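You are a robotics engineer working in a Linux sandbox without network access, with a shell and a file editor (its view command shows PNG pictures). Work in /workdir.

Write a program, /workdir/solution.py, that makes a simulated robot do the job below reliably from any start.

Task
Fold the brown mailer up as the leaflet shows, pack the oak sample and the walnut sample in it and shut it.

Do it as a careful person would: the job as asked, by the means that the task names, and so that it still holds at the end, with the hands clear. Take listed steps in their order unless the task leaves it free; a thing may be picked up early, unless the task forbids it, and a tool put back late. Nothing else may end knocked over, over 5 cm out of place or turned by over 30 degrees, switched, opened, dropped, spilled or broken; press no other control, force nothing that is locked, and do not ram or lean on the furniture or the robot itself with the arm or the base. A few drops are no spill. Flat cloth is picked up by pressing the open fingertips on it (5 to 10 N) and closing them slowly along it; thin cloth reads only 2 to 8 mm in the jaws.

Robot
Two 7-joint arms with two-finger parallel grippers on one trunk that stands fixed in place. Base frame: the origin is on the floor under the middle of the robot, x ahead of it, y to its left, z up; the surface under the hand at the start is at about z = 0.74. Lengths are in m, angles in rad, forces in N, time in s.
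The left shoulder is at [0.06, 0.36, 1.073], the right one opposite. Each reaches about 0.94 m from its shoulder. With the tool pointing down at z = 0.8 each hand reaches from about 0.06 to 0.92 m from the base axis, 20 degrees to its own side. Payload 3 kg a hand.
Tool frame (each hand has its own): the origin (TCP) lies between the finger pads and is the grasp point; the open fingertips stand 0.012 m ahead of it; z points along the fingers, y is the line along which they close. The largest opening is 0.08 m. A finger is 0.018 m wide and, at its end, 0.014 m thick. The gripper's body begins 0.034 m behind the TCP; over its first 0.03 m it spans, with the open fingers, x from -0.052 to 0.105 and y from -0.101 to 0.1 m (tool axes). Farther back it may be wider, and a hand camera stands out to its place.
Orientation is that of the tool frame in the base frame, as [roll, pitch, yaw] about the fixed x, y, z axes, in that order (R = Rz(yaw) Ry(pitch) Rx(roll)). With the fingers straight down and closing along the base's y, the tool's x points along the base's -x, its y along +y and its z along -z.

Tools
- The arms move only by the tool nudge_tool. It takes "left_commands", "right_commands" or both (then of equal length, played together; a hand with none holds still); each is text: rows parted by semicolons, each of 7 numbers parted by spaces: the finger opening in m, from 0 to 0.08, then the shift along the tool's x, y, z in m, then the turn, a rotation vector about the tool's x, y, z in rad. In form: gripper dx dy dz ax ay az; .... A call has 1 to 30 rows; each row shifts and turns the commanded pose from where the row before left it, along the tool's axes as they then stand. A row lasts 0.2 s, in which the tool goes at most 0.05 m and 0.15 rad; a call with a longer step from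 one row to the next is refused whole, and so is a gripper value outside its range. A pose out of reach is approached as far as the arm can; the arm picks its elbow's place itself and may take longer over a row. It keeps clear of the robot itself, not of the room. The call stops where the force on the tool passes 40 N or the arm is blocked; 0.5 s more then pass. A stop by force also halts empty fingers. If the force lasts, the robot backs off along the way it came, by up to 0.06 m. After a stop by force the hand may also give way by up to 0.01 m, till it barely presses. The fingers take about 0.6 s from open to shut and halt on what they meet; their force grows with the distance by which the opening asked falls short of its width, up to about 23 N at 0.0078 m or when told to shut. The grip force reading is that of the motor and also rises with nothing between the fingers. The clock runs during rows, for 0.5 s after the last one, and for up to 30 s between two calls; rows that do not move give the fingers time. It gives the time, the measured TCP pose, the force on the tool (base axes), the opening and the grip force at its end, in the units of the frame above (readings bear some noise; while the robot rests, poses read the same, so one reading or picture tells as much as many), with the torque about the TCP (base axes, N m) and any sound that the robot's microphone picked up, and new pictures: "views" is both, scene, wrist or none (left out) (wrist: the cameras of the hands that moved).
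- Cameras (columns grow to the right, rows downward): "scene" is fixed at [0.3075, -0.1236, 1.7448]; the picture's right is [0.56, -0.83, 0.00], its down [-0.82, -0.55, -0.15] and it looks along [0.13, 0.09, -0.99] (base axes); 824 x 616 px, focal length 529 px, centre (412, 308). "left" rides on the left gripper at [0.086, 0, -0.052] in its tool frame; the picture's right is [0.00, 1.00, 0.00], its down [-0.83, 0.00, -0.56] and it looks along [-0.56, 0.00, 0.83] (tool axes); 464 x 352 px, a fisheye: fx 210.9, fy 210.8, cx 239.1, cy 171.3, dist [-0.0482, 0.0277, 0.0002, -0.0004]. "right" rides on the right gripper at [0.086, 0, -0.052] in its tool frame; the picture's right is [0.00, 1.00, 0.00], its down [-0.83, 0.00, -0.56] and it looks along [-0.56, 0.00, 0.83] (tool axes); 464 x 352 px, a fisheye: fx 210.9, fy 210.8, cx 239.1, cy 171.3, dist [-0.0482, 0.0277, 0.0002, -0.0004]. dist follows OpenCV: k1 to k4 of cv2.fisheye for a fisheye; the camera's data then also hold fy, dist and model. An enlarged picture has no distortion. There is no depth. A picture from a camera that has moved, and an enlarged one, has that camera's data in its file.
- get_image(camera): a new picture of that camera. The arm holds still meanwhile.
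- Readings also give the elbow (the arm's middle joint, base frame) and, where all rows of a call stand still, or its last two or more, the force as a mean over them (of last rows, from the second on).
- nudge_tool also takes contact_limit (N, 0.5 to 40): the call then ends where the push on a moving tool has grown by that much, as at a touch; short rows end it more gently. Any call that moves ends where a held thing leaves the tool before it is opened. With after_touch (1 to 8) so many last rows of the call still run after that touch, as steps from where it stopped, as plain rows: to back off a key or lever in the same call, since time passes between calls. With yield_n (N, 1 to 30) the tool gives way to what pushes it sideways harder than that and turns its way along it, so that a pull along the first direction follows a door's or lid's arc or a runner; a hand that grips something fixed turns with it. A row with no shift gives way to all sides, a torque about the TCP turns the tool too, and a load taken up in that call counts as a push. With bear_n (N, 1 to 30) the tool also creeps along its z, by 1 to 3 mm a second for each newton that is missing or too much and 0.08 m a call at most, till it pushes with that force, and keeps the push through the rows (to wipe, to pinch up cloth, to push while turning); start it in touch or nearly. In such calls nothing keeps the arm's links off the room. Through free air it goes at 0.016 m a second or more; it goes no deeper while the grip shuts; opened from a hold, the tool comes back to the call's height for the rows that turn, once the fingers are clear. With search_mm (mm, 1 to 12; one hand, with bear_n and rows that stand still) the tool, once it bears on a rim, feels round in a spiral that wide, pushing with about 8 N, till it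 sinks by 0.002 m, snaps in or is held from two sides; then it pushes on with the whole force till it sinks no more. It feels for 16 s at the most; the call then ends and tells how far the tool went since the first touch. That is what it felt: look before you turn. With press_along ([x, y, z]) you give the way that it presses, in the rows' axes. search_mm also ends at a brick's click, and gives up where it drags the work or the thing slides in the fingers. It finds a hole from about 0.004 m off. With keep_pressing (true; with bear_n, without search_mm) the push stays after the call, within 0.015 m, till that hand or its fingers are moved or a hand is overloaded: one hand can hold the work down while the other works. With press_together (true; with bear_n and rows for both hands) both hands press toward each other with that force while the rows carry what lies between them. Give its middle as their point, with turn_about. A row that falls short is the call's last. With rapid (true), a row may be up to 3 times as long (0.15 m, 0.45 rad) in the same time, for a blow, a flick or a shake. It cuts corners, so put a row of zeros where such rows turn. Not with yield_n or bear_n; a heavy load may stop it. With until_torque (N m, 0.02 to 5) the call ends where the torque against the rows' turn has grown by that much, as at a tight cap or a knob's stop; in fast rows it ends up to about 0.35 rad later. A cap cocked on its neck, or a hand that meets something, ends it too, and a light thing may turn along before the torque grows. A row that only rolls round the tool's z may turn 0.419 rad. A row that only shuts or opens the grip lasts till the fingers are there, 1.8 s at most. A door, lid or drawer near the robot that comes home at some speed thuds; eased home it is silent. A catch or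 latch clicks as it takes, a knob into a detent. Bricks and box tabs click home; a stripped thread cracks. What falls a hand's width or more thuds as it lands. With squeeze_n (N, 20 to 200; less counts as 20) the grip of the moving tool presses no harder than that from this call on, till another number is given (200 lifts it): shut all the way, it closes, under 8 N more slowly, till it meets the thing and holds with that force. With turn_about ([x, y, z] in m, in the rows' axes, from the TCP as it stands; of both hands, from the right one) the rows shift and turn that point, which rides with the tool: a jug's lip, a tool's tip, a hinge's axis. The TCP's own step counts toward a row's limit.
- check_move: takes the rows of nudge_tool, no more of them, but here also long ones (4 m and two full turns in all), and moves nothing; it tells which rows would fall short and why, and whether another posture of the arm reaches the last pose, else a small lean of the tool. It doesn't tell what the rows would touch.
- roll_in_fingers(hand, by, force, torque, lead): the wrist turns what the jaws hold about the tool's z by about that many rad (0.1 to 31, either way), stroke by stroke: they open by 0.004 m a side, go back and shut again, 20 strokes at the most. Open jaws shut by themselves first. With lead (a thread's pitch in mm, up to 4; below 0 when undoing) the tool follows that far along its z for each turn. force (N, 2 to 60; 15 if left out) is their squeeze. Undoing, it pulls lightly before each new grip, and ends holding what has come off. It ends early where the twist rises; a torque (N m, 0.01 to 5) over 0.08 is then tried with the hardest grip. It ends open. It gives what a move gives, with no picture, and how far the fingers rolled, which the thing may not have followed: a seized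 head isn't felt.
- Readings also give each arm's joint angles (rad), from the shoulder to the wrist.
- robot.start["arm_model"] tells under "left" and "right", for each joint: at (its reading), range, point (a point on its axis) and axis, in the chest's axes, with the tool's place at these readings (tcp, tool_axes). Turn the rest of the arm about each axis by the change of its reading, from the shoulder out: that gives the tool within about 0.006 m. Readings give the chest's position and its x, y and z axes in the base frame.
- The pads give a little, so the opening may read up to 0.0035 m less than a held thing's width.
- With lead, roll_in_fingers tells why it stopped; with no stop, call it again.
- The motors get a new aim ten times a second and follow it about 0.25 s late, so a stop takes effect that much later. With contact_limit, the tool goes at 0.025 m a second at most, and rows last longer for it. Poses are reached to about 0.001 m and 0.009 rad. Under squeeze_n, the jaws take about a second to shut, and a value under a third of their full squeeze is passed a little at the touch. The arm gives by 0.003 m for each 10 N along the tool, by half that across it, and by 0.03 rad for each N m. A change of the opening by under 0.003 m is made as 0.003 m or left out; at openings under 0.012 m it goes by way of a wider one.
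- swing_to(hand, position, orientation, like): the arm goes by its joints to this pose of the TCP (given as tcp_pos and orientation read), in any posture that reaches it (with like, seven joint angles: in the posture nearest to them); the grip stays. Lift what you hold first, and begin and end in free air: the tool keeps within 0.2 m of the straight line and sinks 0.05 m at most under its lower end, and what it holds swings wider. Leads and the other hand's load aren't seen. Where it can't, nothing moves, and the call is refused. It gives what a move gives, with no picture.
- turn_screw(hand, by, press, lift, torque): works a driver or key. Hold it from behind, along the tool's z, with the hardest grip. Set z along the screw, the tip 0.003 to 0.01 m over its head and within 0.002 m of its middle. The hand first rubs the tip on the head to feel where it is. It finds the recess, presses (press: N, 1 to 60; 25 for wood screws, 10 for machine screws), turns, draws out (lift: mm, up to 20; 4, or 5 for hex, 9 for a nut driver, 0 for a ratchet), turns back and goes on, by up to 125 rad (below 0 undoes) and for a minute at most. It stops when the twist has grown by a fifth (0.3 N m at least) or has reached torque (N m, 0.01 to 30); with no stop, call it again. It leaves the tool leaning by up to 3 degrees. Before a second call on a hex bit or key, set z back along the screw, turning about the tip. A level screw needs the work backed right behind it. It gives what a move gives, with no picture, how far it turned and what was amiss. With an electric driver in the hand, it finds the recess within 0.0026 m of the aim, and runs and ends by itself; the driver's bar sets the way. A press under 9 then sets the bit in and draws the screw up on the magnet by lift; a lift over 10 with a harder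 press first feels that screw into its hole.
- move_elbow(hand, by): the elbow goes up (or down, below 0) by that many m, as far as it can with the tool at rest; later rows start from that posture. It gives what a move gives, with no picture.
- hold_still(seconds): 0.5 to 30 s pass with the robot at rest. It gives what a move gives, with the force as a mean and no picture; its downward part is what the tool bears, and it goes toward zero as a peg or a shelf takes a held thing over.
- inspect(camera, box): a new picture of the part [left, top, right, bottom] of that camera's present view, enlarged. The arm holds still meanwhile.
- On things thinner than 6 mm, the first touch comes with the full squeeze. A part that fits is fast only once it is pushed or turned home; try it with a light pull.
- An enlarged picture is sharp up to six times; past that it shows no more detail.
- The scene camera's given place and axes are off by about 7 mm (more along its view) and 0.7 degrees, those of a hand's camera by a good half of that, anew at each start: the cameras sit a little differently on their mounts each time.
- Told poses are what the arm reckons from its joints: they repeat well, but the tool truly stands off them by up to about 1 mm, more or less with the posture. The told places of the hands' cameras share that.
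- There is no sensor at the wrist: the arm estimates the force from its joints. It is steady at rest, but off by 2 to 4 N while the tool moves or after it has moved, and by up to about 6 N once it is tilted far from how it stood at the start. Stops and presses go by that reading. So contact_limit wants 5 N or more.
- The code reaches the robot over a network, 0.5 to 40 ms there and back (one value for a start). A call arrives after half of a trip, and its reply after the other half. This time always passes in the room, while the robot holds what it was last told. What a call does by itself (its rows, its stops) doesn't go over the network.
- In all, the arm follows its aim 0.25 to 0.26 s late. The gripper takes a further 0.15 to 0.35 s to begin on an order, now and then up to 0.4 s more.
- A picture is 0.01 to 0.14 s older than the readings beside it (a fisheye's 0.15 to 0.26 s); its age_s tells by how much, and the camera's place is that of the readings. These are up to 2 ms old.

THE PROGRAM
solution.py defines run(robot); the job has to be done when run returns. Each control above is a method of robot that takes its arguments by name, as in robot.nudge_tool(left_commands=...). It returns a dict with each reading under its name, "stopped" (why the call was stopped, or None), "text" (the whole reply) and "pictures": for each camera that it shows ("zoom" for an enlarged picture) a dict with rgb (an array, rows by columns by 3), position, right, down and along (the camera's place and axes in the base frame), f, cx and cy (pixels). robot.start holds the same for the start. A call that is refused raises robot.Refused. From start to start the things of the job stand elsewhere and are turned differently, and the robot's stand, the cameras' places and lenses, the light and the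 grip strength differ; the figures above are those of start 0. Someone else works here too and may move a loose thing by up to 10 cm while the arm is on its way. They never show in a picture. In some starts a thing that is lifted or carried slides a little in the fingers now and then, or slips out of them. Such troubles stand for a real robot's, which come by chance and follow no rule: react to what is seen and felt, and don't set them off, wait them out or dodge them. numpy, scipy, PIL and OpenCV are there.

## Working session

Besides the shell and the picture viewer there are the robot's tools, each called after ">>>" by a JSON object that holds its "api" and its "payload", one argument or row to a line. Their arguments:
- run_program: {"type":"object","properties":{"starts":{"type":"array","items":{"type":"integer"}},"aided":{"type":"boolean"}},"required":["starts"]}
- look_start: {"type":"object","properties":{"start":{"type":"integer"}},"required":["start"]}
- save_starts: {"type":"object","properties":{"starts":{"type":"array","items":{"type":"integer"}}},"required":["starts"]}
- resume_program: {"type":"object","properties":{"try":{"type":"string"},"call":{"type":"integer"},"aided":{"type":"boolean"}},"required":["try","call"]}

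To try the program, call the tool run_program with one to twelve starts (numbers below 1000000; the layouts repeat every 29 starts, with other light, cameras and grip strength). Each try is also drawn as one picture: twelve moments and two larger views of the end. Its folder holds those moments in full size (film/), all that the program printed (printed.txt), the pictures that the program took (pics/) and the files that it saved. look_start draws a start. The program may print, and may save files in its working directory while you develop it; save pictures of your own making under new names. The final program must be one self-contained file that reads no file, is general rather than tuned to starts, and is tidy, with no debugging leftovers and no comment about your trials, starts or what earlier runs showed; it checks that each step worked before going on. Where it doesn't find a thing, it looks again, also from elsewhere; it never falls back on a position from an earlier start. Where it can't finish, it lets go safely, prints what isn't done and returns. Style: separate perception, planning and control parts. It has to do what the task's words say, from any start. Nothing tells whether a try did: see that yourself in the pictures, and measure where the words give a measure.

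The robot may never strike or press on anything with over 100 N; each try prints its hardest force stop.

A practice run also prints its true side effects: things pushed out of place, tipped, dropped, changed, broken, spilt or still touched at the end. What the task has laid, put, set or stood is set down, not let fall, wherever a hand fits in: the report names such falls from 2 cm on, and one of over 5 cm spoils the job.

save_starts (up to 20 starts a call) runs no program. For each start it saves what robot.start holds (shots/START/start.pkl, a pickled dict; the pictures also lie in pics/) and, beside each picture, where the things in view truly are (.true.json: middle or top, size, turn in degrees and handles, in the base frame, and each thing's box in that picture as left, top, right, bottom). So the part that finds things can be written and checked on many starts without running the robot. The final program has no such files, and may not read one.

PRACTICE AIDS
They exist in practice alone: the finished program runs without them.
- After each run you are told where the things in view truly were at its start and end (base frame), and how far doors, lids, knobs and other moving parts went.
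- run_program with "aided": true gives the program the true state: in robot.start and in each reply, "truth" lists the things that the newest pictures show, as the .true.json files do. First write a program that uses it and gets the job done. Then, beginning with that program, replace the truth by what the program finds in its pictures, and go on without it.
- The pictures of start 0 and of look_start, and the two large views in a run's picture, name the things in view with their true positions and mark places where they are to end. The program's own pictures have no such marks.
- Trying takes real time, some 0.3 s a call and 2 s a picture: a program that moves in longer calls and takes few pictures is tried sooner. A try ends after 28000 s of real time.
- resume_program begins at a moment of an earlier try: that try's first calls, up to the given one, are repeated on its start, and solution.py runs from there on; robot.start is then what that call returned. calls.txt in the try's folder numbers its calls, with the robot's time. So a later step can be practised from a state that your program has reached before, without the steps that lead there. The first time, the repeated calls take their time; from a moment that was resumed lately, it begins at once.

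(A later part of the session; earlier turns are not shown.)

```bash
cd /workdir && cat src/p4*.py src/p5*.py
```

```text
# ======================================================================================
# Planning: where on the bench to work
# ======================================================================================

class Bench:
    """Maps of how far each cell lies inside the bench's edges, and how far from any fixed obstacle."""

    def __init__(self, views, things):
        z = things[0].frame.origin[2]
        bare = cv2.morphologyEx(np.uint8(bare_bench(views, z)), cv2.MORPH_OPEN, np.ones((3, 3), np.uint8)) > 0
        free = np.any([bare, *(footprint(thing, 20) for thing in things)], 0)
        _, blobs, sizes, _ = cv2.connectedComponentsWithStats(np.uint8(~free))
        labels = cv2.connectedComponents(np.uint8(free | (sizes[blobs, cv2.CC_STAT_AREA] < 15)))[1]
        free = labels == labels[map_cells(things[0].frame.origin)]
        top = self.hull(free & bare)
        toward_robot = top.copy()
        toward_robot[0, abs(MAP_Y) < 150] = True
        self.inside = self.depth(top)
        self.room = self.depth(free | ((self.inside < 15) & ((self.inside > -45) | self.hull(toward_robot))))

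    @staticmethod
    def hull(mask):
        filled = np.zeros(mask.shape, np.uint8)
        return cv2.fillConvexPoly(filled, cv2.convexHull(cv2.findNonZero(np.uint8(mask))), 1) > 0

    @staticmethod
    def depth(mask):
        inner, outer = (cv2.distanceTransform(np.uint8(m), cv2.DIST_L2, 5) for m in (mask, ~mask))
        return (inner - outer) * CELL


def placed_at(points, places):
    """Where the mailer-frame points lie, for each of the places (x, y, yaw)."""
    places = np.asarray(places, float)[..., None, :]
    u, v = np.asarray(points, float)[:, :2].T
    c, s = cos(places[..., 2]), sin(places[..., 2])
    return np.stack([places[..., 0] + c * u - s * v, places[..., 1] + s * u + c * v], -1)


def both_sides(*points):
    return np.array([(side * u, v) for u, v in points for side in (-1, 1)], float)


class Site(NamedTuple):
    """What a part of the work needs of its place, as points in the mailer's frame."""
    best: tuple             # the x, y and yaw that suit the arms, and how far each may stray
    slack: tuple
    borne: np.ndarray       # these must be over the bench
    low: np.ndarray         # these must be clear of the samples
    wide: np.ndarray        # and these too of all else
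    far: list               # the left arm and the right must reach these


BLANK = Thing(MAILER, Frame(np.zeros(3), 0)).rim()[::4, :2]
BLANK_MIDDLE = vec(0, 50, 0)
BOX_OUTLINE = both_sides((97, -60), (97, 0), (97, 60), (32, -60), (32, 60))
FLAT_SITE = Site(best=(420, 100, -88), slack=(70, 50, 9),
                 borne=both_sides((185, 0), (185, 60), (85, -80), (60, 300)),
                 low=np.r_[BLANK, both_sides((45, 315), (75, -165))],
                 wide=np.r_[both_sides((0, 350), (45, 350)), [(290, -25), (290, 25)]],
                 far=[(0, 305), (70, 135)])
BOX_SITE = Site(best=(520, 60, -90), slack=(35, 55, 8),
                borne=both_sides((185, -55), (185, 55)),
                low=np.r_[BLANK[abs(BLANK[:, 1]) < 60], both_sides((262, 0), (200, 110), (200, -110), (180, 180), (90, 180))],
                wide=np.r_[both_sides((290, -30), (290, 30), (345, -25), (345, 25)), [(-150, 205), (-70, 205)]],
                far=[(-70, 140), (40, 90)])


def shortfall(field, points, places, margin):
    return np.maximum(margin - field[map_cells(placed_at(points, places))].min(-1), 0)


def sample_room(sample):
    return Bench.depth(~footprint(sample))


def choose_place(bench, samples, site):
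    """The x, y and yaw that best suit the arms, the bench and the samples."""
    places = lattice(range(330, 640, 10), range(-80, 260, 10), range(-104, -55, 4)).reshape(-1, 3)
    cost = (((places - site.best) / site.slack) ** 2).sum(1)
    cost += (shortfall(bench.inside, site.borne, places, 5) / 3) ** 2
    cost += (shortfall(bench.room, np.r_[site.low, site.wide], places, 15) / 3) ** 2
    cost += (np.maximum(np.linalg.norm(placed_at(site.far, places) - SHOULDERS, axis=-1) - EASY_REACH, 0) ** 2).sum(1) / 9
    for sample in samples:
        cost += .7 * (shortfall(sample_room(sample), site.low, places, 20) > 0)
    return places[cost.argmin()]


OPEN_BOX = np.array([(97, -60, 60, 65), (133, 35, 65, 168), (82, 20, 62, 232)])     # parts: right, front, back, top


def choose_packing_place(bench, samples, hand_outline, start):
    """The nearest place for the open box at which the hand can take a sample and draw it out to the right."""
    places = place_of(start) + lattice(range(-100, 101, 10), range(0, 101, 10), [0]).reshape(-1, 3)
    shifts = (places - place_of(start)) @ start.axes
    u, v, z = np.moveaxis(start.local(hand_outline) - shifts[:, None], -1, 0)[..., None]
    right, front, back, top = OPEN_BOX.T
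    overlap = np.where(z < top, np.min([right - u, v - front, back - v], 0), -np.inf).max((1, 2))
    cost = np.linalg.norm(shifts, axis=1) + 10 * np.maximum(overlap + 18, 0)
    cost += 10 * (shortfall(bench.inside, BOX_OUTLINE, places, 5) + shortfall(bench.room, BOX_OUTLINE, places, 40))
    for sample in samples:
        cost += 10 * shortfall(sample_room(sample), BOX_OUTLINE, places, 10)
    return places[cost.argmin()]


def place_of(frame):
    return vec(*frame.origin[:2], frame.yaw)


def frame_at(place, z):
    return Frame(vec(*place[:2], z), place[2])


def slide(corners, step):
    """Places along a route through the corners, on which the blank's middle goes in straight lines."""
    def middle(yaw):
        return vec(*(rotation(Z, yaw) @ BLANK_MIDDLE)[:2], 0)

    spots, route = [corner + middle(corner[2]) for corner in corners], [corners[0]]
    for a, b in zip(spots, spots[1:]):
        count = int((np.linalg.norm((b - a)[:2]) + 3 * abs(b - a)[2]) / step) + 2
        route += [spot - middle(spot[2]) for spot in np.linspace(a, b, count)[1:]]
    return np.array(route)


CAGES = [np.array([(side * u, v), (-side * 141.6, -57.6)])[::order]     # opposite inner corners, left hand's first
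         for u, v in ((141.6, 57.6), (82.4, 220)) for side in (-1, 1) for order in (-1, 1)]


def can_cage(corners, route):
    """At which places of the route the arms reach these corners and keep clear of each other."""
    rays = placed_at(corners, route) - SHOULDERS
    reach = np.linalg.norm(rays, axis=-1)
    arms = SHOULDERS[:, None] + rays[:, :, None] * np.linspace(.3, 1, 8)[:, None]
    apart = np.linalg.norm(arms[:, 0, :, None] - arms[:, 1, None], axis=-1).min((1, 2))
    return (apart > 175) & (reach.min(1) > 280) & (reach.max(1) < 775)


def choose_route(bench, samples, start, goal):
    """A route for the flat blank: straight, or with the turn made at a better spot."""
    turn = wrap(goal[2] - start[2])
    options = []
    for yaw in [start[2] + turn] + [start[2] + turn - 360 * np.sign(turn)] * int(abs(turn) > 135):
        end = vec(*goal[:2], yaw)
        options.append([start, end])
        for spot in lattice(range(340, 640, 20), range(0, 300, 30)).reshape(-1, 2):
            ends = [vec(*spot - (rotation(Z, a) @ BLANK_MIDDLE)[:2], a) for a in (start[2], yaw)]
            options.append([start, *ends, end])
    rooms = [sample_room(sample) for sample in samples]

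    def cost(corners):
        route = slide(corners, 20)
        lack = shortfall(bench.room, BLANK, route, 15) + shortfall(bench.inside, [BLANK_MIDDLE], route, 120)
        caged = np.array([can_cage(cage, route) for cage in CAGES])
        gaps = (~(caged[:, 1:] & caged[:, :-1]).any(0)).sum()
        return (len(route) + (lack ** 2).sum() + 300 * gaps
                + sum(25 * shortfall(room, BLANK, route, 15).any() for room in rooms))

    return slide(min(options, key=cost), 8)


def choose_stroke(route):
    """The cage that goes farthest along the route, the side for each hand's camera, and that part of the route."""
    counts = [np.argmin([*can_cage(cage, route), False]) for cage in CAGES]
    corners, route = CAGES[np.argmax(counts)], route[:max(counts)]
    if len(route) < 2:
        raise Trouble("the blank lies out of reach")
    midway = route[len(route) // 2]
    rays = placed_at(corners, midway) - SHOULDERS
    cameras = np.degrees(np.arctan2(rays[:, 1], rays[:, 0])) + (135, 225) - midway[2]
    return corners, np.rint(cameras / 90) * 90, route


def swept(points, places):
    mask = np.zeros((len(MAP_X), len(MAP_Y)), bool)
    mask[map_cells(placed_at(points, places))] = True
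    return mask


def choose_parking(bench, sample, others, work_area):
    """The nearest spot at the right that is clear of the work, with a free way to it."""
    points = map_points(sample.frame.origin[2])
    lack = [85 - Bench.depth(~work_area), 80 - bench.room, 60 - bench.inside, points[..., 1],
            stretch(points) - EASY_REACH + 15, 340 - points[..., 0],
            *(85 - sample_room(other) for other in others)]
    way = sample.frame.origin + np.linspace(0, 1, 8)[1:, None, None, None] * (points - sample.frame.origin)
    lack.append(55 - bench.room[map_cells(way)].min(0))
    cost = np.linalg.norm(points - sample.frame.origin, axis=-1) + (np.maximum(lack, 0) ** 2).sum(0)
    cost += 3 * np.maximum(125 - bench.room, 0)
    return points[np.unravel_index(cost.argmin(), cost.shape)]


# ======================================================================================
# Planning: the arms' postures
# ======================================================================================

class Arm:
    """The kinematics of one arm."""

    def __init__(self, start, hand):
        model, chest = start["arm_model"][hand], np.array(start["chest axes"])
        self.side = -1 if hand == "left" else 1
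        self.zero, self.limits = np.array(model["at"]), np.array(model["range"])
        self.pivots = (np.array(model["point"]) @ chest + start["chest position"]) * 1000
        self.axes = unit(np.array(model["axis"]) @ chest)
        self.tool = Rotation.from_matrix((np.array(model["tool_axes"]) @ chest).T).as_matrix()
        self.tip = (np.array(model["tcp"]) @ chest + start["chest position"]) * 1000 + TIP * self.tool[:, 2]

    def forward(self, joints):
        """The fingertips' place, the tool's axes, and the joints' pivots and axes."""
        turn, shift, pivots, axes = np.eye(3), np.zeros(3), [], []
        for pivot, axis, angle in zip(self.pivots, self.axes, np.degrees(joints - self.zero)):
            pivots.append(turn @ pivot + shift)
            axes.append(turn @ axis)
            turn = turn @ rotation(axis, angle)
            shift = pivots[-1] - turn @ pivot
        return turn @ self.tip + shift, turn @ self.tool, np.array(pivots), np.array(axes)

    def track(self, way, joints, like=None):
        """The joints that reach the pose by the least motion, or nearest to like, and the error left."""
        for count in range(60):
            tip, tool, pivots, axes = self.forward(joints)
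            error = np.r_[way.tip - tip, 300 * tool @ turn_between(tool, way.axes)]
            jacobian = np.r_[np.cross(axes, tip - pivots).T, 300 * axes.T]
            inverse = jacobian.T @ np.linalg.inv(jacobian @ jacobian.T + 10 * np.eye(6))
            step = inverse @ error
            if like is not None and count < 50:
                step += (np.eye(7) - inverse @ jacobian) @ (vec(.3, .1, .3, .1, .5, .1, 0) * (like - joints))
            elif abs(error).max() < .05:
                break
            joints = np.clip(joints + step * .3 / max(abs(step).max(), .3), *self.limits.T)
        return joints, np.linalg.norm(error)

    def posture(self, way, elbow):
        """The joints for a pose, with the elbow swung outward by about so many rad."""
        wrist = way.tip - 212 * way.axes[:, 2] - self.pivots[0]
        azimuth = self.side * np.arctan2(wrist[1], wrist[0])
        roll, middle = azimuth - self.side * np.arctan2(-way.axes[1, 0], -way.axes[0, 0]), self.limits[6].mean()
        like = vec(azimuth - elbow, .3, elbow, 2.2, 0, .7, middle + wrap(roll - middle, 2 * np.pi))
        return self.track(way, like, like)[0]

    def outline(self, way, elbow):
        """Points round the hand and the wrist, at the height of their undersides, for an upright hand."""
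        _, _, pivots, axes = self.forward(self.posture(way, elbow))
        ring = np.array([58 * heading(azimuth) - 50 * Z for azimuth in range(0, 360, 30)])
        hubs = pivots[4] + np.array([0 * Z, 90 * axes[5], 60 * unit(pivots[3] - pivots[4])])
        body = np.array([(x, side * y, -46) for x, y in ((-52, 25), (-21, 101), (21, 101), (60, 50), (105, 22)) for side in (-1, 1)])
        return np.vstack([way.tip + body @ way.axes.T, *(hub + ring for hub in hubs)])

    def prepare(self, entry, ways, elbow):
        """The joints at the entry pose from which the ways can be followed, well off the joints' ends."""
        def trial(change):
            first = joints = self.posture(ways[0], elbow + change)
            merit = .12
            for way in ways:
                joints, error = self.track(way, joints)
                merit = min(merit, abs(joints[:, None] - self.limits).min() - (error > 1) * error / 50)
            return merit - .05 * abs(change), first

        merit, joints = trial(0)
        if merit < .12:
            joints = max((trial(change) for change in (0, -.2, .2, -.4, .4, -.6)), key=lambda found: found[0])[1]
        for share in np.linspace(0, 1, 8)[1:]:
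            joints = self.track(entry._replace(tip=ways[0].tip + share * (entry.tip - ways[0].tip)), joints)[0]
        return joints


# ======================================================================================
# Control
# ======================================================================================

STIFFNESS = 3.3                             # N for each mm by which a hand is held off its aim
SAFE_HEIGHT = 320                           # over the bench, and clear of the upright lid


class Rig:
    """Moves the hands through poses in the base frame."""

    def __init__(self, robot):
        self.robot, self.reading, self.clicks = robot, robot.start, 0
        self.aim = {hand: self.measured(hand) for hand in HANDS}

    def measured(self, hand):
        return hand_pose(self.reading, hand)

    def width(self, hand):
        return self.measured(hand).gap

    def lift_force(self, hand):
        return self.reading[hand + "_force"][2]

    def settle(self, hand):
        """After a stop, a swing or a release, the robot goes on from where the hand stands."""
        self.aim[hand] = self.measured(hand).grip(self.aim[hand].gap)

    def call(self, control, **arguments):
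        try:
            self.reading = control(**arguments)
        except self.robot.Refused as refusal:
            raise Trouble(f"the robot refused: {refusal}")
        self.clicks += sum(line.count("click") for line in self.reading["text"].splitlines() if line.startswith("heard"))
        return self.reading["stopped"]

    def rows(self, paths, step):
        """The paths cut into rows of equal count; None in a path, or its end, holds that hand still."""
        rows = {hand: [self.aim[hand]] for hand in paths}
        for index in range(max(map(len, paths.values()))):
            legs = {}
            for hand, path in paths.items():
                a = rows[hand][-1]
                b = path[index] if index < len(path) and path[index] is not None else a
                legs[hand] = a, b, turn_between(a.axes, b.axes)
            count = max(max(np.linalg.norm(b.back(TIP).tip - a.back(TIP).tip) / step, np.linalg.norm(turn) / .135)
                        for a, b, turn in legs.values())
            for hand, (a, b, turn) in legs.items():
                for share in np.linspace(0, 1, max(int(np.ceil(count - 1e-6)), 1) + 1)[1:]:
                    axes = a.axes @ Rotation.from_rotvec(turn * share).as_matrix()
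                    rows[hand].append(Way(a.tip + share * (b.tip - a.tip), axes, b.gap))
        return {hand: ways[1:] for hand, ways in rows.items()}

    def commands(self, hand, ways):
        lines = []
        for a, b in zip([self.aim[hand], *ways], ways):
            shift = (b.back(TIP).tip - a.back(TIP).tip) @ a.axes
            lines.append(" ".join(f"{x:.6f}" for x in (b.gap / 1000, *shift / 1000, *turn_between(a.axes, b.axes))))
        return ";".join(lines)

    def move(self, paths, step=40, carrying=False, roughly=False, **options):
        """Follow the paths, by at most step a row; roughly, they may fall short.

        Slow work goes on after a single jolt, and, unless carrying, after a card has slipped out of the jaws.
        """
        rows, jolted = self.rows(paths, step), False
        while any(rows.values()):
            stop = self.call(self.robot.nudge_tool, **options,
                             **{hand + "_commands": self.commands(hand, ways[:30]) for hand, ways in rows.items()})
            if stop:
                rest = self.take_up(rows, stop)
                close = all(np.linalg.norm(ways[0].tip - self.aim[hand].tip) < 20 for hand, ways in rest.items())
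                if "passed its limit" in stop and close and not jolted:
                    jolted = True
                elif carrying or "left the tool" not in stop:
                    raise Trouble(stop)
                rows = self.rows(rest, 40)
                continue
            for hand, ways in rows.items():
                self.aim[hand], rows[hand] = ways[:30][-1], ways[30:]
            if "out of reach" in self.reading["text"]:
                for hand in rows:
                    self.settle(hand)
                if roughly:
                    return
                raise Trouble("a pose was out of reach")

    def take_up(self, rows, stop):
        """Aim at where a stop has left the hands, and give what remains of their paths."""
        done = int(stop.split("row")[1].split()[0].strip(":,")) - 1 if "row" in stop else 0
        rest = {hand: rows[hand][done:] if hand in rows else [self.aim[hand]] for hand in HANDS}
        self.aim = {hand: self.measured(hand).grip(ways[0].gap) for hand, ways in rest.items()}
        return rest

    def set_gap(self, hand, gap):
        self.move({hand: [self.aim[hand].grip(gap)] * 4})

    def release(self, hand, gap):
        self.set_gap(hand, gap)
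        self.settle(hand)

    def swing(self, hand, way, joints):
        stop = self.call(self.robot.swing_to, hand=hand, position=(way.back(TIP).tip / 1000).tolist(),
                         orientation=Rotation.from_matrix(way.axes).as_euler("xyz").tolist(), like=joints.tolist())
        self.settle(hand)
        if stop:
            raise Trouble(stop)

    def press(self, hand, way, force):
        """Come down slowly from just above the pose till the fingertips push with this force."""
        idle, depth = self.lift_force(hand), force / STIFFNESS
        self.move({hand: [way.up(-depth)]}, step=2)
        felt = self.lift_force(hand) - idle
        if felt < 1:
            raise Trouble("the fingers met nothing")
        if felt < force - 4:
            self.move({hand: [way.up(-depth - (force - felt) / STIFFNESS)]}, step=2)

    def feel(self, hand, way, step, **options):
        """Go toward the pose, but no farther than to a touch. Tells whether there was one."""
        try:
            self.move({hand: [way]}, step, contact_limit=8, **options)
        except Trouble as stop:
            if "as much as was asked" not in str(stop):
                raise
            return True
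        return False

    def wait(self, seconds):
        self.call(self.robot.hold_still, seconds=seconds)


class Hands:
    """Moves a working hand and a holding one in the mailer's frame.

    All poses are written for a worker on the right, and mirrored when the left hand works.
    """

    def __init__(self, robot, scene):
        self.rig, self.scene = Rig(robot), scene
        self.arms = {hand: Arm(robot.start, hand) for hand in HANDS}
        self.on_wall = False
        self.assign(1)

    def assign(self, side):
        self.side = side
        self.holder, self.worker = HANDS[::side]

    def placed(self, way):
        return self.scene.mailer.frame.out(way.on_side(self.side))

    def here(self, hand):
        return self.scene.mailer.frame.into(self.rig.aim[hand]).on_side(self.side)

    def move(self, work=(), hold=(), step=40, **options):
        paths = {self.worker: work, self.holder: hold}
        self.rig.move({hand: [way and self.placed(way) for way in path] for hand, path in paths.items() if path},
                      step, **options)

    def swing(self, hand, way, later=(), elbow=.3):
        """Swing to a pose in the base frame, in a posture that suits the later ones."""
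        self.rig.swing(hand, way, self.arms[hand].prepare(way, later or [way], elbow))

    def lift(self, z):
        """Both hands go straight up to this height over the bench."""
        paths = {hand: [aim.up(self.scene.height + z - aim.tip[2])] for hand, aim in self.rig.aim.items()
                 if aim.tip[2] < self.scene.height + z - 20}
        if paths:
            self.rig.move(paths, roughly=True)

    def go_to(self, ways):
        """Both hands swing to poses in the base frame, first the one that makes room for the other."""
        self.lift(SAFE_HEIGHT)
        left_first = ways[0].tip[1] - self.rig.aim["right"].tip[1] > self.rig.aim["left"].tip[1] - ways[1].tip[1]
        for hand, way in list(zip(HANDS, ways))[::1 if left_first else -1]:
            if np.linalg.norm(way.tip - self.rig.aim[hand].tip) > 10:
                self.swing(hand, way)

    def give_way(self, y):
        """The left hand looks on from well to the left of this y, so that the right one can work alone."""
        self.lift(SAFE_HEIGHT)
        self.go_to((lookout(430, y + 300), self.rig.aim["right"]))

    def aside(self, hand, way):
        """The pose high over this one, and out at the hand's own side of the mailer."""
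        side, (u, v, z) = 1 if hand == self.worker else -1, way.tip
        return way._replace(tip=vec(side * max(side * u, 190), v, max(z, SAFE_HEIGHT)))

    def stand_clear(self):
        paths = {}
        for hand in HANDS:
            way = self.here(hand)
            aside = self.aside(hand, way)
            if np.linalg.norm(aside.tip - way.tip) > 20:
                paths[hand] = [way.up(aside.tip[2] - way.tip[2]), aside]
        if paths:
            self.move(paths.get(self.worker), paths.get(self.holder), roughly=True)

    def enter(self, side, work=(), hold=(), later=(), elbow=.8):
        """Swing the hands into their postures out at the sides, and follow the paths in from there."""
        self.assign(side)
        self.stand_clear()
        for hand, path, ahead in ((self.worker, work, later), (self.holder, hold, ())):
            if path:
                ways = [self.placed(way) for way in (path[-1], *ahead)]
                self.swing(hand, self.placed(self.aside(hand, path[0])), ways, elbow)
        self.move(work, hold)

    def press(self, way, force):
        self.rig.press(self.holder, self.placed(way), force)

    def take_wall(self, grip):
        """The holder shuts its jaws on the front wall and pushes the mailer down on the bench."""
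        self.move(hold=[grip.back(38).shifted(v=-6), grip], step=15)
        self.on_wall, grip = True, grip.grip(0)
        self.move(hold=[grip] * 4)
        if not 1 < self.rig.width(self.holder) < 8:
            raise Trouble("the front wall is not between the jaws")
        self.move(hold=[grip.up(-2), grip.up(-5)], step=2)

    def leave_wall(self):
        self.rig.settle(self.holder)
        self.rig.release(self.holder, 70)
        self.on_wall, way = False, self.here(self.holder).shifted(v=-26)
        self.move(hold=[way, way.back(36), way.back(45).shifted(v=-44)], step=20)

    def back_off(self):
        """Let go of whatever is held, and draw both hands back along their fingers."""
        for hand in (self.worker, self.holder):
            self.rig.settle(hand)
            if hand == self.holder and self.on_wall:
                self.leave_wall()
            elif self.here(hand).tip[2] < SAFE_HEIGHT - 60:
                if self.rig.width(hand) > self.rig.aim[hand].gap + 1:
                    self.rig.release(hand, min(self.rig.width(hand) + 12, 80))
                self.rig.move({hand: [self.rig.aim[hand].back(55)]}, step=15, roughly=True)
```

```bash
cd /workdir && sed -n 1,280p src/p6*.py
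```

```text
# ======================================================================================
# The job
# ======================================================================================

ATTEMPTS = 5
LOCKED_SIDE = {"outer wall": 90, "wall top": 80, "inner wall": 100, "front ear": 90, "back ear": 90}


def word(side):
    return "right" if side > 0 else "left"


def between(poses, parts):
    """The tuples of numbers from each of these to the next, in so many parts."""
    return [pose for a, b in zip(poses, poses[1:]) for pose in np.linspace(a, b, parts + 1)[1:]]


class Job:
    """The steps of the work. Each raises Trouble unless it sees or feels that it has worked."""

    def __init__(self, robot):
        self.scene = Scene(robot)
        self.hands = Hands(robot, self.scene)
        self.rig = self.hands.rig
        self.bench = self.flat_place = self.box_place = None
        self.loose = 2                      # samples that are not yet in the mailer
        self.way_back = []                  # where the held sample can be carried to be put down again
        self.lost_at = None                 # where a sample has slipped out, in the mailer's frame
        self.slot = -30                     # the u at which the next sample is to lie
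        self.clicks_due = {}                # the count of clicks at which each side wall is locked
        self.in_doubt = []                  # hinges that are being worked

    def steps(self):
        yield "find the blank", self.feel_blank
        yield "calibrate the cameras", self.calibrate
        yield "choose where to work", self.plan_places
        yield "make room on the bench", self.make_room
        yield "lay the blank in place", self.lay_blank
        yield "fold the front wall", partial(self.fold, self.fold_front_wall, {"front wall": (82, 72)})
        yield "raise the tuck flap's edge", partial(self.fold, self.raise_tuck, {"tuck flap": (17, 9)})
        yield "fold the back wall", partial(self.fold, self.fold_back_wall, {"back wall": (85, 70)})
        for side in (1, -1):
            ears = {f"{word(side)} {end} ear": (83, 70) for end in ("back", "front")}
            yield f"fold the {word(side)} ears", partial(self.fold, partial(self.fold_ears, side), ears)
        for side in (1, -1):
            yield f"roll the {word(side)} wall in", partial(self.lock_side_wall, side)
        yield "pack the first sample", partial(self.pack_sample, 1)
        yield "pack the second sample", partial(self.pack_sample, 0)
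        for side in (1, -1):
            wing = {f"{word(side)} wing": (88, 76)}
            yield f"fold the {word(side)} wing", partial(self.fold, partial(self.fold_wing, side), wing)
        yield "shut the lid", partial(self.fold, self.shut_lid, {"lid": (91, 85)})

    def run(self):
        steps = list(self.steps())
        for index, (title, step) in enumerate(steps):
            if not self.attempt(title, step):
                print("Not done:", "; ".join(title for title, _ in steps[index:]))
                return
        print("The samples are packed and the mailer is shut.")

    def attempt(self, title, step):
        for _ in range(ATTEMPTS):
            try:
                step()
                self.in_doubt = []
                return True
            except Trouble as trouble:
                print(f"Could not {title}: {trouble}")
                self.recover()
        return False

    def recover(self):
        """Let go, get clear and see how things stand."""
        for _ in range(2):
            try:
                self.put_back()
                self.hands.back_off()
                self.survey(0)
                return
            except Trouble as trouble:
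                print(f"While getting clear: {trouble}")

    # ---------------------------------------------------------------- looking and checking

    def look_from(self, ways):
        self.hands.go_to(ways)
        return self.scene.look()

    def survey(self, samples):
        """Find the mailer and so many samples, from as many lookouts as that takes."""
        views = []
        for ways in LOOKOUTS:
            views += self.look_from(ways)
            if self.scene.find_mailer(views, self.in_doubt) and self.scene.find_samples(views, samples):
                return views
        raise Trouble("the mailer or a sample is nowhere to be seen")

    def look_again(self, tolerance=8):
        """With the hands about to touch it, see just where the mailer is."""
        before = self.scene.mailer.frame
        if not self.scene.follow_mailer(self.scene.look()) or before.distance(self.scene.mailer.frame) > tolerance:
            raise Trouble("the mailer has moved")

    def confirm(self, folds):
        """Stand clear, and see that each hinge has at least its angle: hinge -> (usual, least)."""
        self.hands.stand_clear()
        self.scene.expect({hinge: usual for hinge, (usual, _) in folds.items()})
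        views = self.scene.look()
        self.scene.follow_mailer(views)
        self.scene.read(views, *folds)
        if not self.scene.follow_mailer(views):
            raise Trouble("the mailer does not look as it should")
        for hinge in self.scene.lacking(folds):
            raise Trouble(f"the {hinge} stands at {self.scene.mailer.angle(hinge):.0f} degrees")

    def fold(self, motion, folds):
        """Carry out the motion and check the folds, unless these are already made."""
        if self.scene.lacking(folds):
            motion()
            self.confirm(folds)

    def feel_blank(self):
        """Find the blank, and touch it to learn the bench's height."""
        self.survey(0)
        touch = Way(self.scene.mailer.frame.point(BLANK_MIDDLE + CARD * Z), leaning(0, 0, 180), 0)
        self.hands.go_to((touch.up(SAFE_HEIGHT), LOOKOUTS[1][1]))
        self.rig.move({"left": [touch.up(25)]})
        if not self.rig.feel("left", touch.up(-25), 2):
            raise Trouble("the fingertips did not meet the blank")
        self.scene.set_height(self.rig.measured("left").tip[2] - CARD)
        self.rig.move({"left": [touch.up(250)]})
        self.look_again(25)

    def calibrate(self):
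        """Look at the blank from all round, to learn how the cameras sit on their mounts."""
        middle = self.scene.mailer.frame.point(BLANK_MIDDLE)
        frame = Frame(vec(*middle[:2].clip((430, 20), (520, 150)), middle[2]), -90)
        poses = [[frame.out(way.on_side(side)) for side in (-1, 1)] for way in CALIBRATION_POSES]
        self.hands.go_to(poses[0])
        views = []
        for ways in poses:
            self.rig.move({hand: [way] * 4 for hand, way in zip(HANDS, ways)})
            views += self.scene.look()
        learn_shift(views[::2])
        learn_shift(views[1::2])
        if not self.scene.follow_mailer(views, calibrate=True):
            raise Trouble("the mailer has moved")

    # ---------------------------------------------------------------- placing the work

    def plan_places(self):
        views = [view for ways in LOOKOUTS[:0:-1] for view in self.look_from(ways)] + self.survey(self.loose)
        self.bench = Bench(views, [self.scene.mailer, *self.scene.samples])
        self.flat_place = choose_place(self.bench, self.scene.samples, FLAT_SITE)
        self.box_place = choose_place(self.bench, self.scene.samples, BOX_SITE)

    def is_near(self, place, distance, angle):
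        off = place_of(self.scene.mailer.frame) - place
        return np.linalg.norm(off[:2]) < distance and abs(wrap(off[2])) < angle

    def route(self):
        start = place_of(self.scene.mailer.frame)
        return choose_route(self.bench, self.scene.samples, start, self.flat_place)

    def make_room(self):
        """Set aside the samples that lie where the blank or the hands will go."""
        for _ in range(self.loose + 1):
            if len(self.scene.samples) < self.loose:
                self.survey(self.loose)
            work_area = (swept(BLANK, self.route()) | swept(FLAT_SITE.low, [self.flat_place])
                         | swept(BOX_SITE.low, np.linspace(self.flat_place, self.box_place, 8)))
            in_the_way = [sample for sample in self.scene.samples if sample_room(sample)[work_area].min() < 12]
            if not in_the_way:
                return
            self.set_aside(min(in_the_way, key=lambda sample: sample.frame.origin[1]), work_area)
        raise Trouble("a sample is still in the way")

    def set_aside(self, sample, work_area):
        spot = choose_parking(self.bench, sample, [other for other in self.scene.samples if other is not sample], work_area)
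        offset = GRIP_OFFSET * (stretch(sample.frame.origin) > EASY_REACH)
        grip = self.pick_up(sample, offset)
        down = grip._replace(tip=spot + offset * unit(grip.axes[:, 0] * (1, 1, 0)) + GRIP_HEIGHT * Z)
        self.carry([grip.up(8), grip.up(24), down.up(24)], 20)
        self.set_down(down)

    def lay_blank(self):
        """Slide and turn the flat blank to its place, stroke by stroke."""
        for _ in range(8):
            if self.is_near(self.flat_place, 15, 4):
                return
            self.shove()
            self.survey(0)
        raise Trouble("the blank does not follow the fingers")

    def shove(self):
        corners, cameras, route = choose_stroke(self.route())

        def paths(places, clearance, z=0):
            return {hand: [frame_at(place, self.scene.height).out(nook_pose(corner, camera, clearance).up(z))
                           for place in places] for hand, corner, camera in zip(HANDS, corners, cameras)}

        for hand, path in paths(route[::10], 15).items():
            self.hands.swing(hand, path[0].up(250), path)
        self.rig.move(paths(route[:1], 15, 14))
        self.look_again()
        self.rig.move(paths(route[:1], 15), step=2.5)
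        self.rig.move(paths(route, 3), step=9)
        self.scene.mailer = self.scene.mailer.at(frame_at(route[-1], self.scene.height))
        self.rig.move(paths(route[-1:], 8), step=5)
        self.rig.move(paths(route[-1:], 8, 30), step=15)

    def keep_at(self, place, tolerance=22):
        """Carry the mailer to this place by its front wall, unless it is about there."""
        if self.is_near(place, tolerance, 6):
            return
        grip = wall_grip(45, 33, 85, 0, 36)
        self.hands.give_way(max(place[1], self.scene.mailer.frame.origin[1]))
        self.hands.enter(1, [grip.shifted(0, -45, 80), grip.shifted(0, -45, 50)], later=[grip])
        self.look_again()
        self.hands.move([grip.shifted(0, -4, 42), grip], step=15)
        self.hands.move([grip.grip(0)] * 4)
        start = place_of(self.scene.mailer.frame)
        way = vec(*(place - start)[:2], wrap(place[2] - start[2]))
        frames = [frame_at(start + share * way, self.scene.height) for share in (1 - cos(span(0, 180, 15))) / 2]
        self.rig.move({"right": [frame.out(grip.grip(0)) for frame in frames]}, step=15, carrying=True)
        self.scene.mailer = self.scene.mailer.at(frames[-1])
        self.rig.release("right", grip.gap)
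        self.hands.move([grip.shifted(0, -5, 42), grip.shifted(0, -50, 70)])
        self.hands.stand_clear()
        if not self.scene.follow_mailer(self.scene.look()):
            raise Trouble("the mailer did not come along")

    # ---------------------------------------------------------------- folding

    def fold_front_wall(self):
        if self.scene.mailer.angle("front wall") < 30:
            self.lay_blank()
        hands, start = self.hands, front_lip(0, -7)
        hands.enter(1, [start.up(40), start.up(9)], [BASE_HOLD.up(40), BASE_HOLD.up(9)],
                    [front_push(angle) for angle in (50, 100, 148)], elbow=.5)
        self.look_again()
        self.in_doubt = ["front wall"]
        hands.press(BASE_HOLD, 24)
        hands.move([start.up(2), start.up(-.8)], [None, hands.here(hands.holder).shifted(v=-2)], step=2)
        hands.move([front_lip(0, 4).up(-.8)], step=3)
        hands.move([front_lip(a, ramp(a, (0, 15), (4, 5.5))) for a in span(0, 33, 3)], step=3)
        hands.move([*(front_lip(a, 3 + a / 15) for a in span(29, 13, 4)), front_lip(10, -7), front_push(0, -7).up(2)], step=4)
        hands.move([front_push(a, 5, ramp(a, (10, 50), (8, 6))) for a in span(10, 130, 5)], step=5)
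        hands.move([front_push(a) for a in span(133, 148, 2)], step=3)
        self.rig.wait(7)
        hands.move([*(front_push(a, 3, 7) for a in span(130, 72, 15)), front_push(68, -8, 7)], step=12)
        hands.move(hold=[BASE_HOLD.up(20)])

    def raise_tuck(self):
        """Bend the tuck flap up a little, so that a finger can get under it."""
        self.keep_at(self.flat_place)
        hands, start, hold = self.hands, tuck_lip(0, -7), side_hold(60, 170, 60)
        hands.enter(-1, [start.shifted(0, -40, 100), start.shifted(0, -15, 40), start.up(9)], [hold.up(40), hold.up(9)],
                    elbow=.3)
        self.look_again()
        self.in_doubt = ["tuck flap"]
        hands.press(hold, 24)
        hands.move([start.up(2), start.up(-.8)], [None, hands.here(hands.holder).shifted(v=2)], step=2)
        hands.move([tuck_lip(0, 4).up(-.8)], step=3)
        hands.move([tuck_lip(a, ramp(a, (0, 15), (4, 5.5))) for a in span(0, 45, 3)], step=3)
        end = tuck_lip(14, -7)
        hands.move([*(tuck_lip(a, 3 + a / 20) for a in span(41, 17, 4)), end], step=4)
        hands.move([end.up(20), end.shifted(0, -20, 80)], [hold.up(10), hold.up(90)])

    def fold_back_wall(self):
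        self.keep_at(self.flat_place)
        hands, start, hold = self.hands, back_hook(0, -8), side_hold(175)
        hands.enter(-1, [start.shifted(0, -30, 100), start.up(45), start.up(9)], [hold.up(40), hold.up(9)],
                    [back_pinch(24), back_pinch(108), back_pinch(58), *map(back_push, (36, 100, 148))], elbow=.5)
        self.look_again()
        self.in_doubt = ["back wall", "lid", "tuck flap"]
        hands.press(hold, 27)
```

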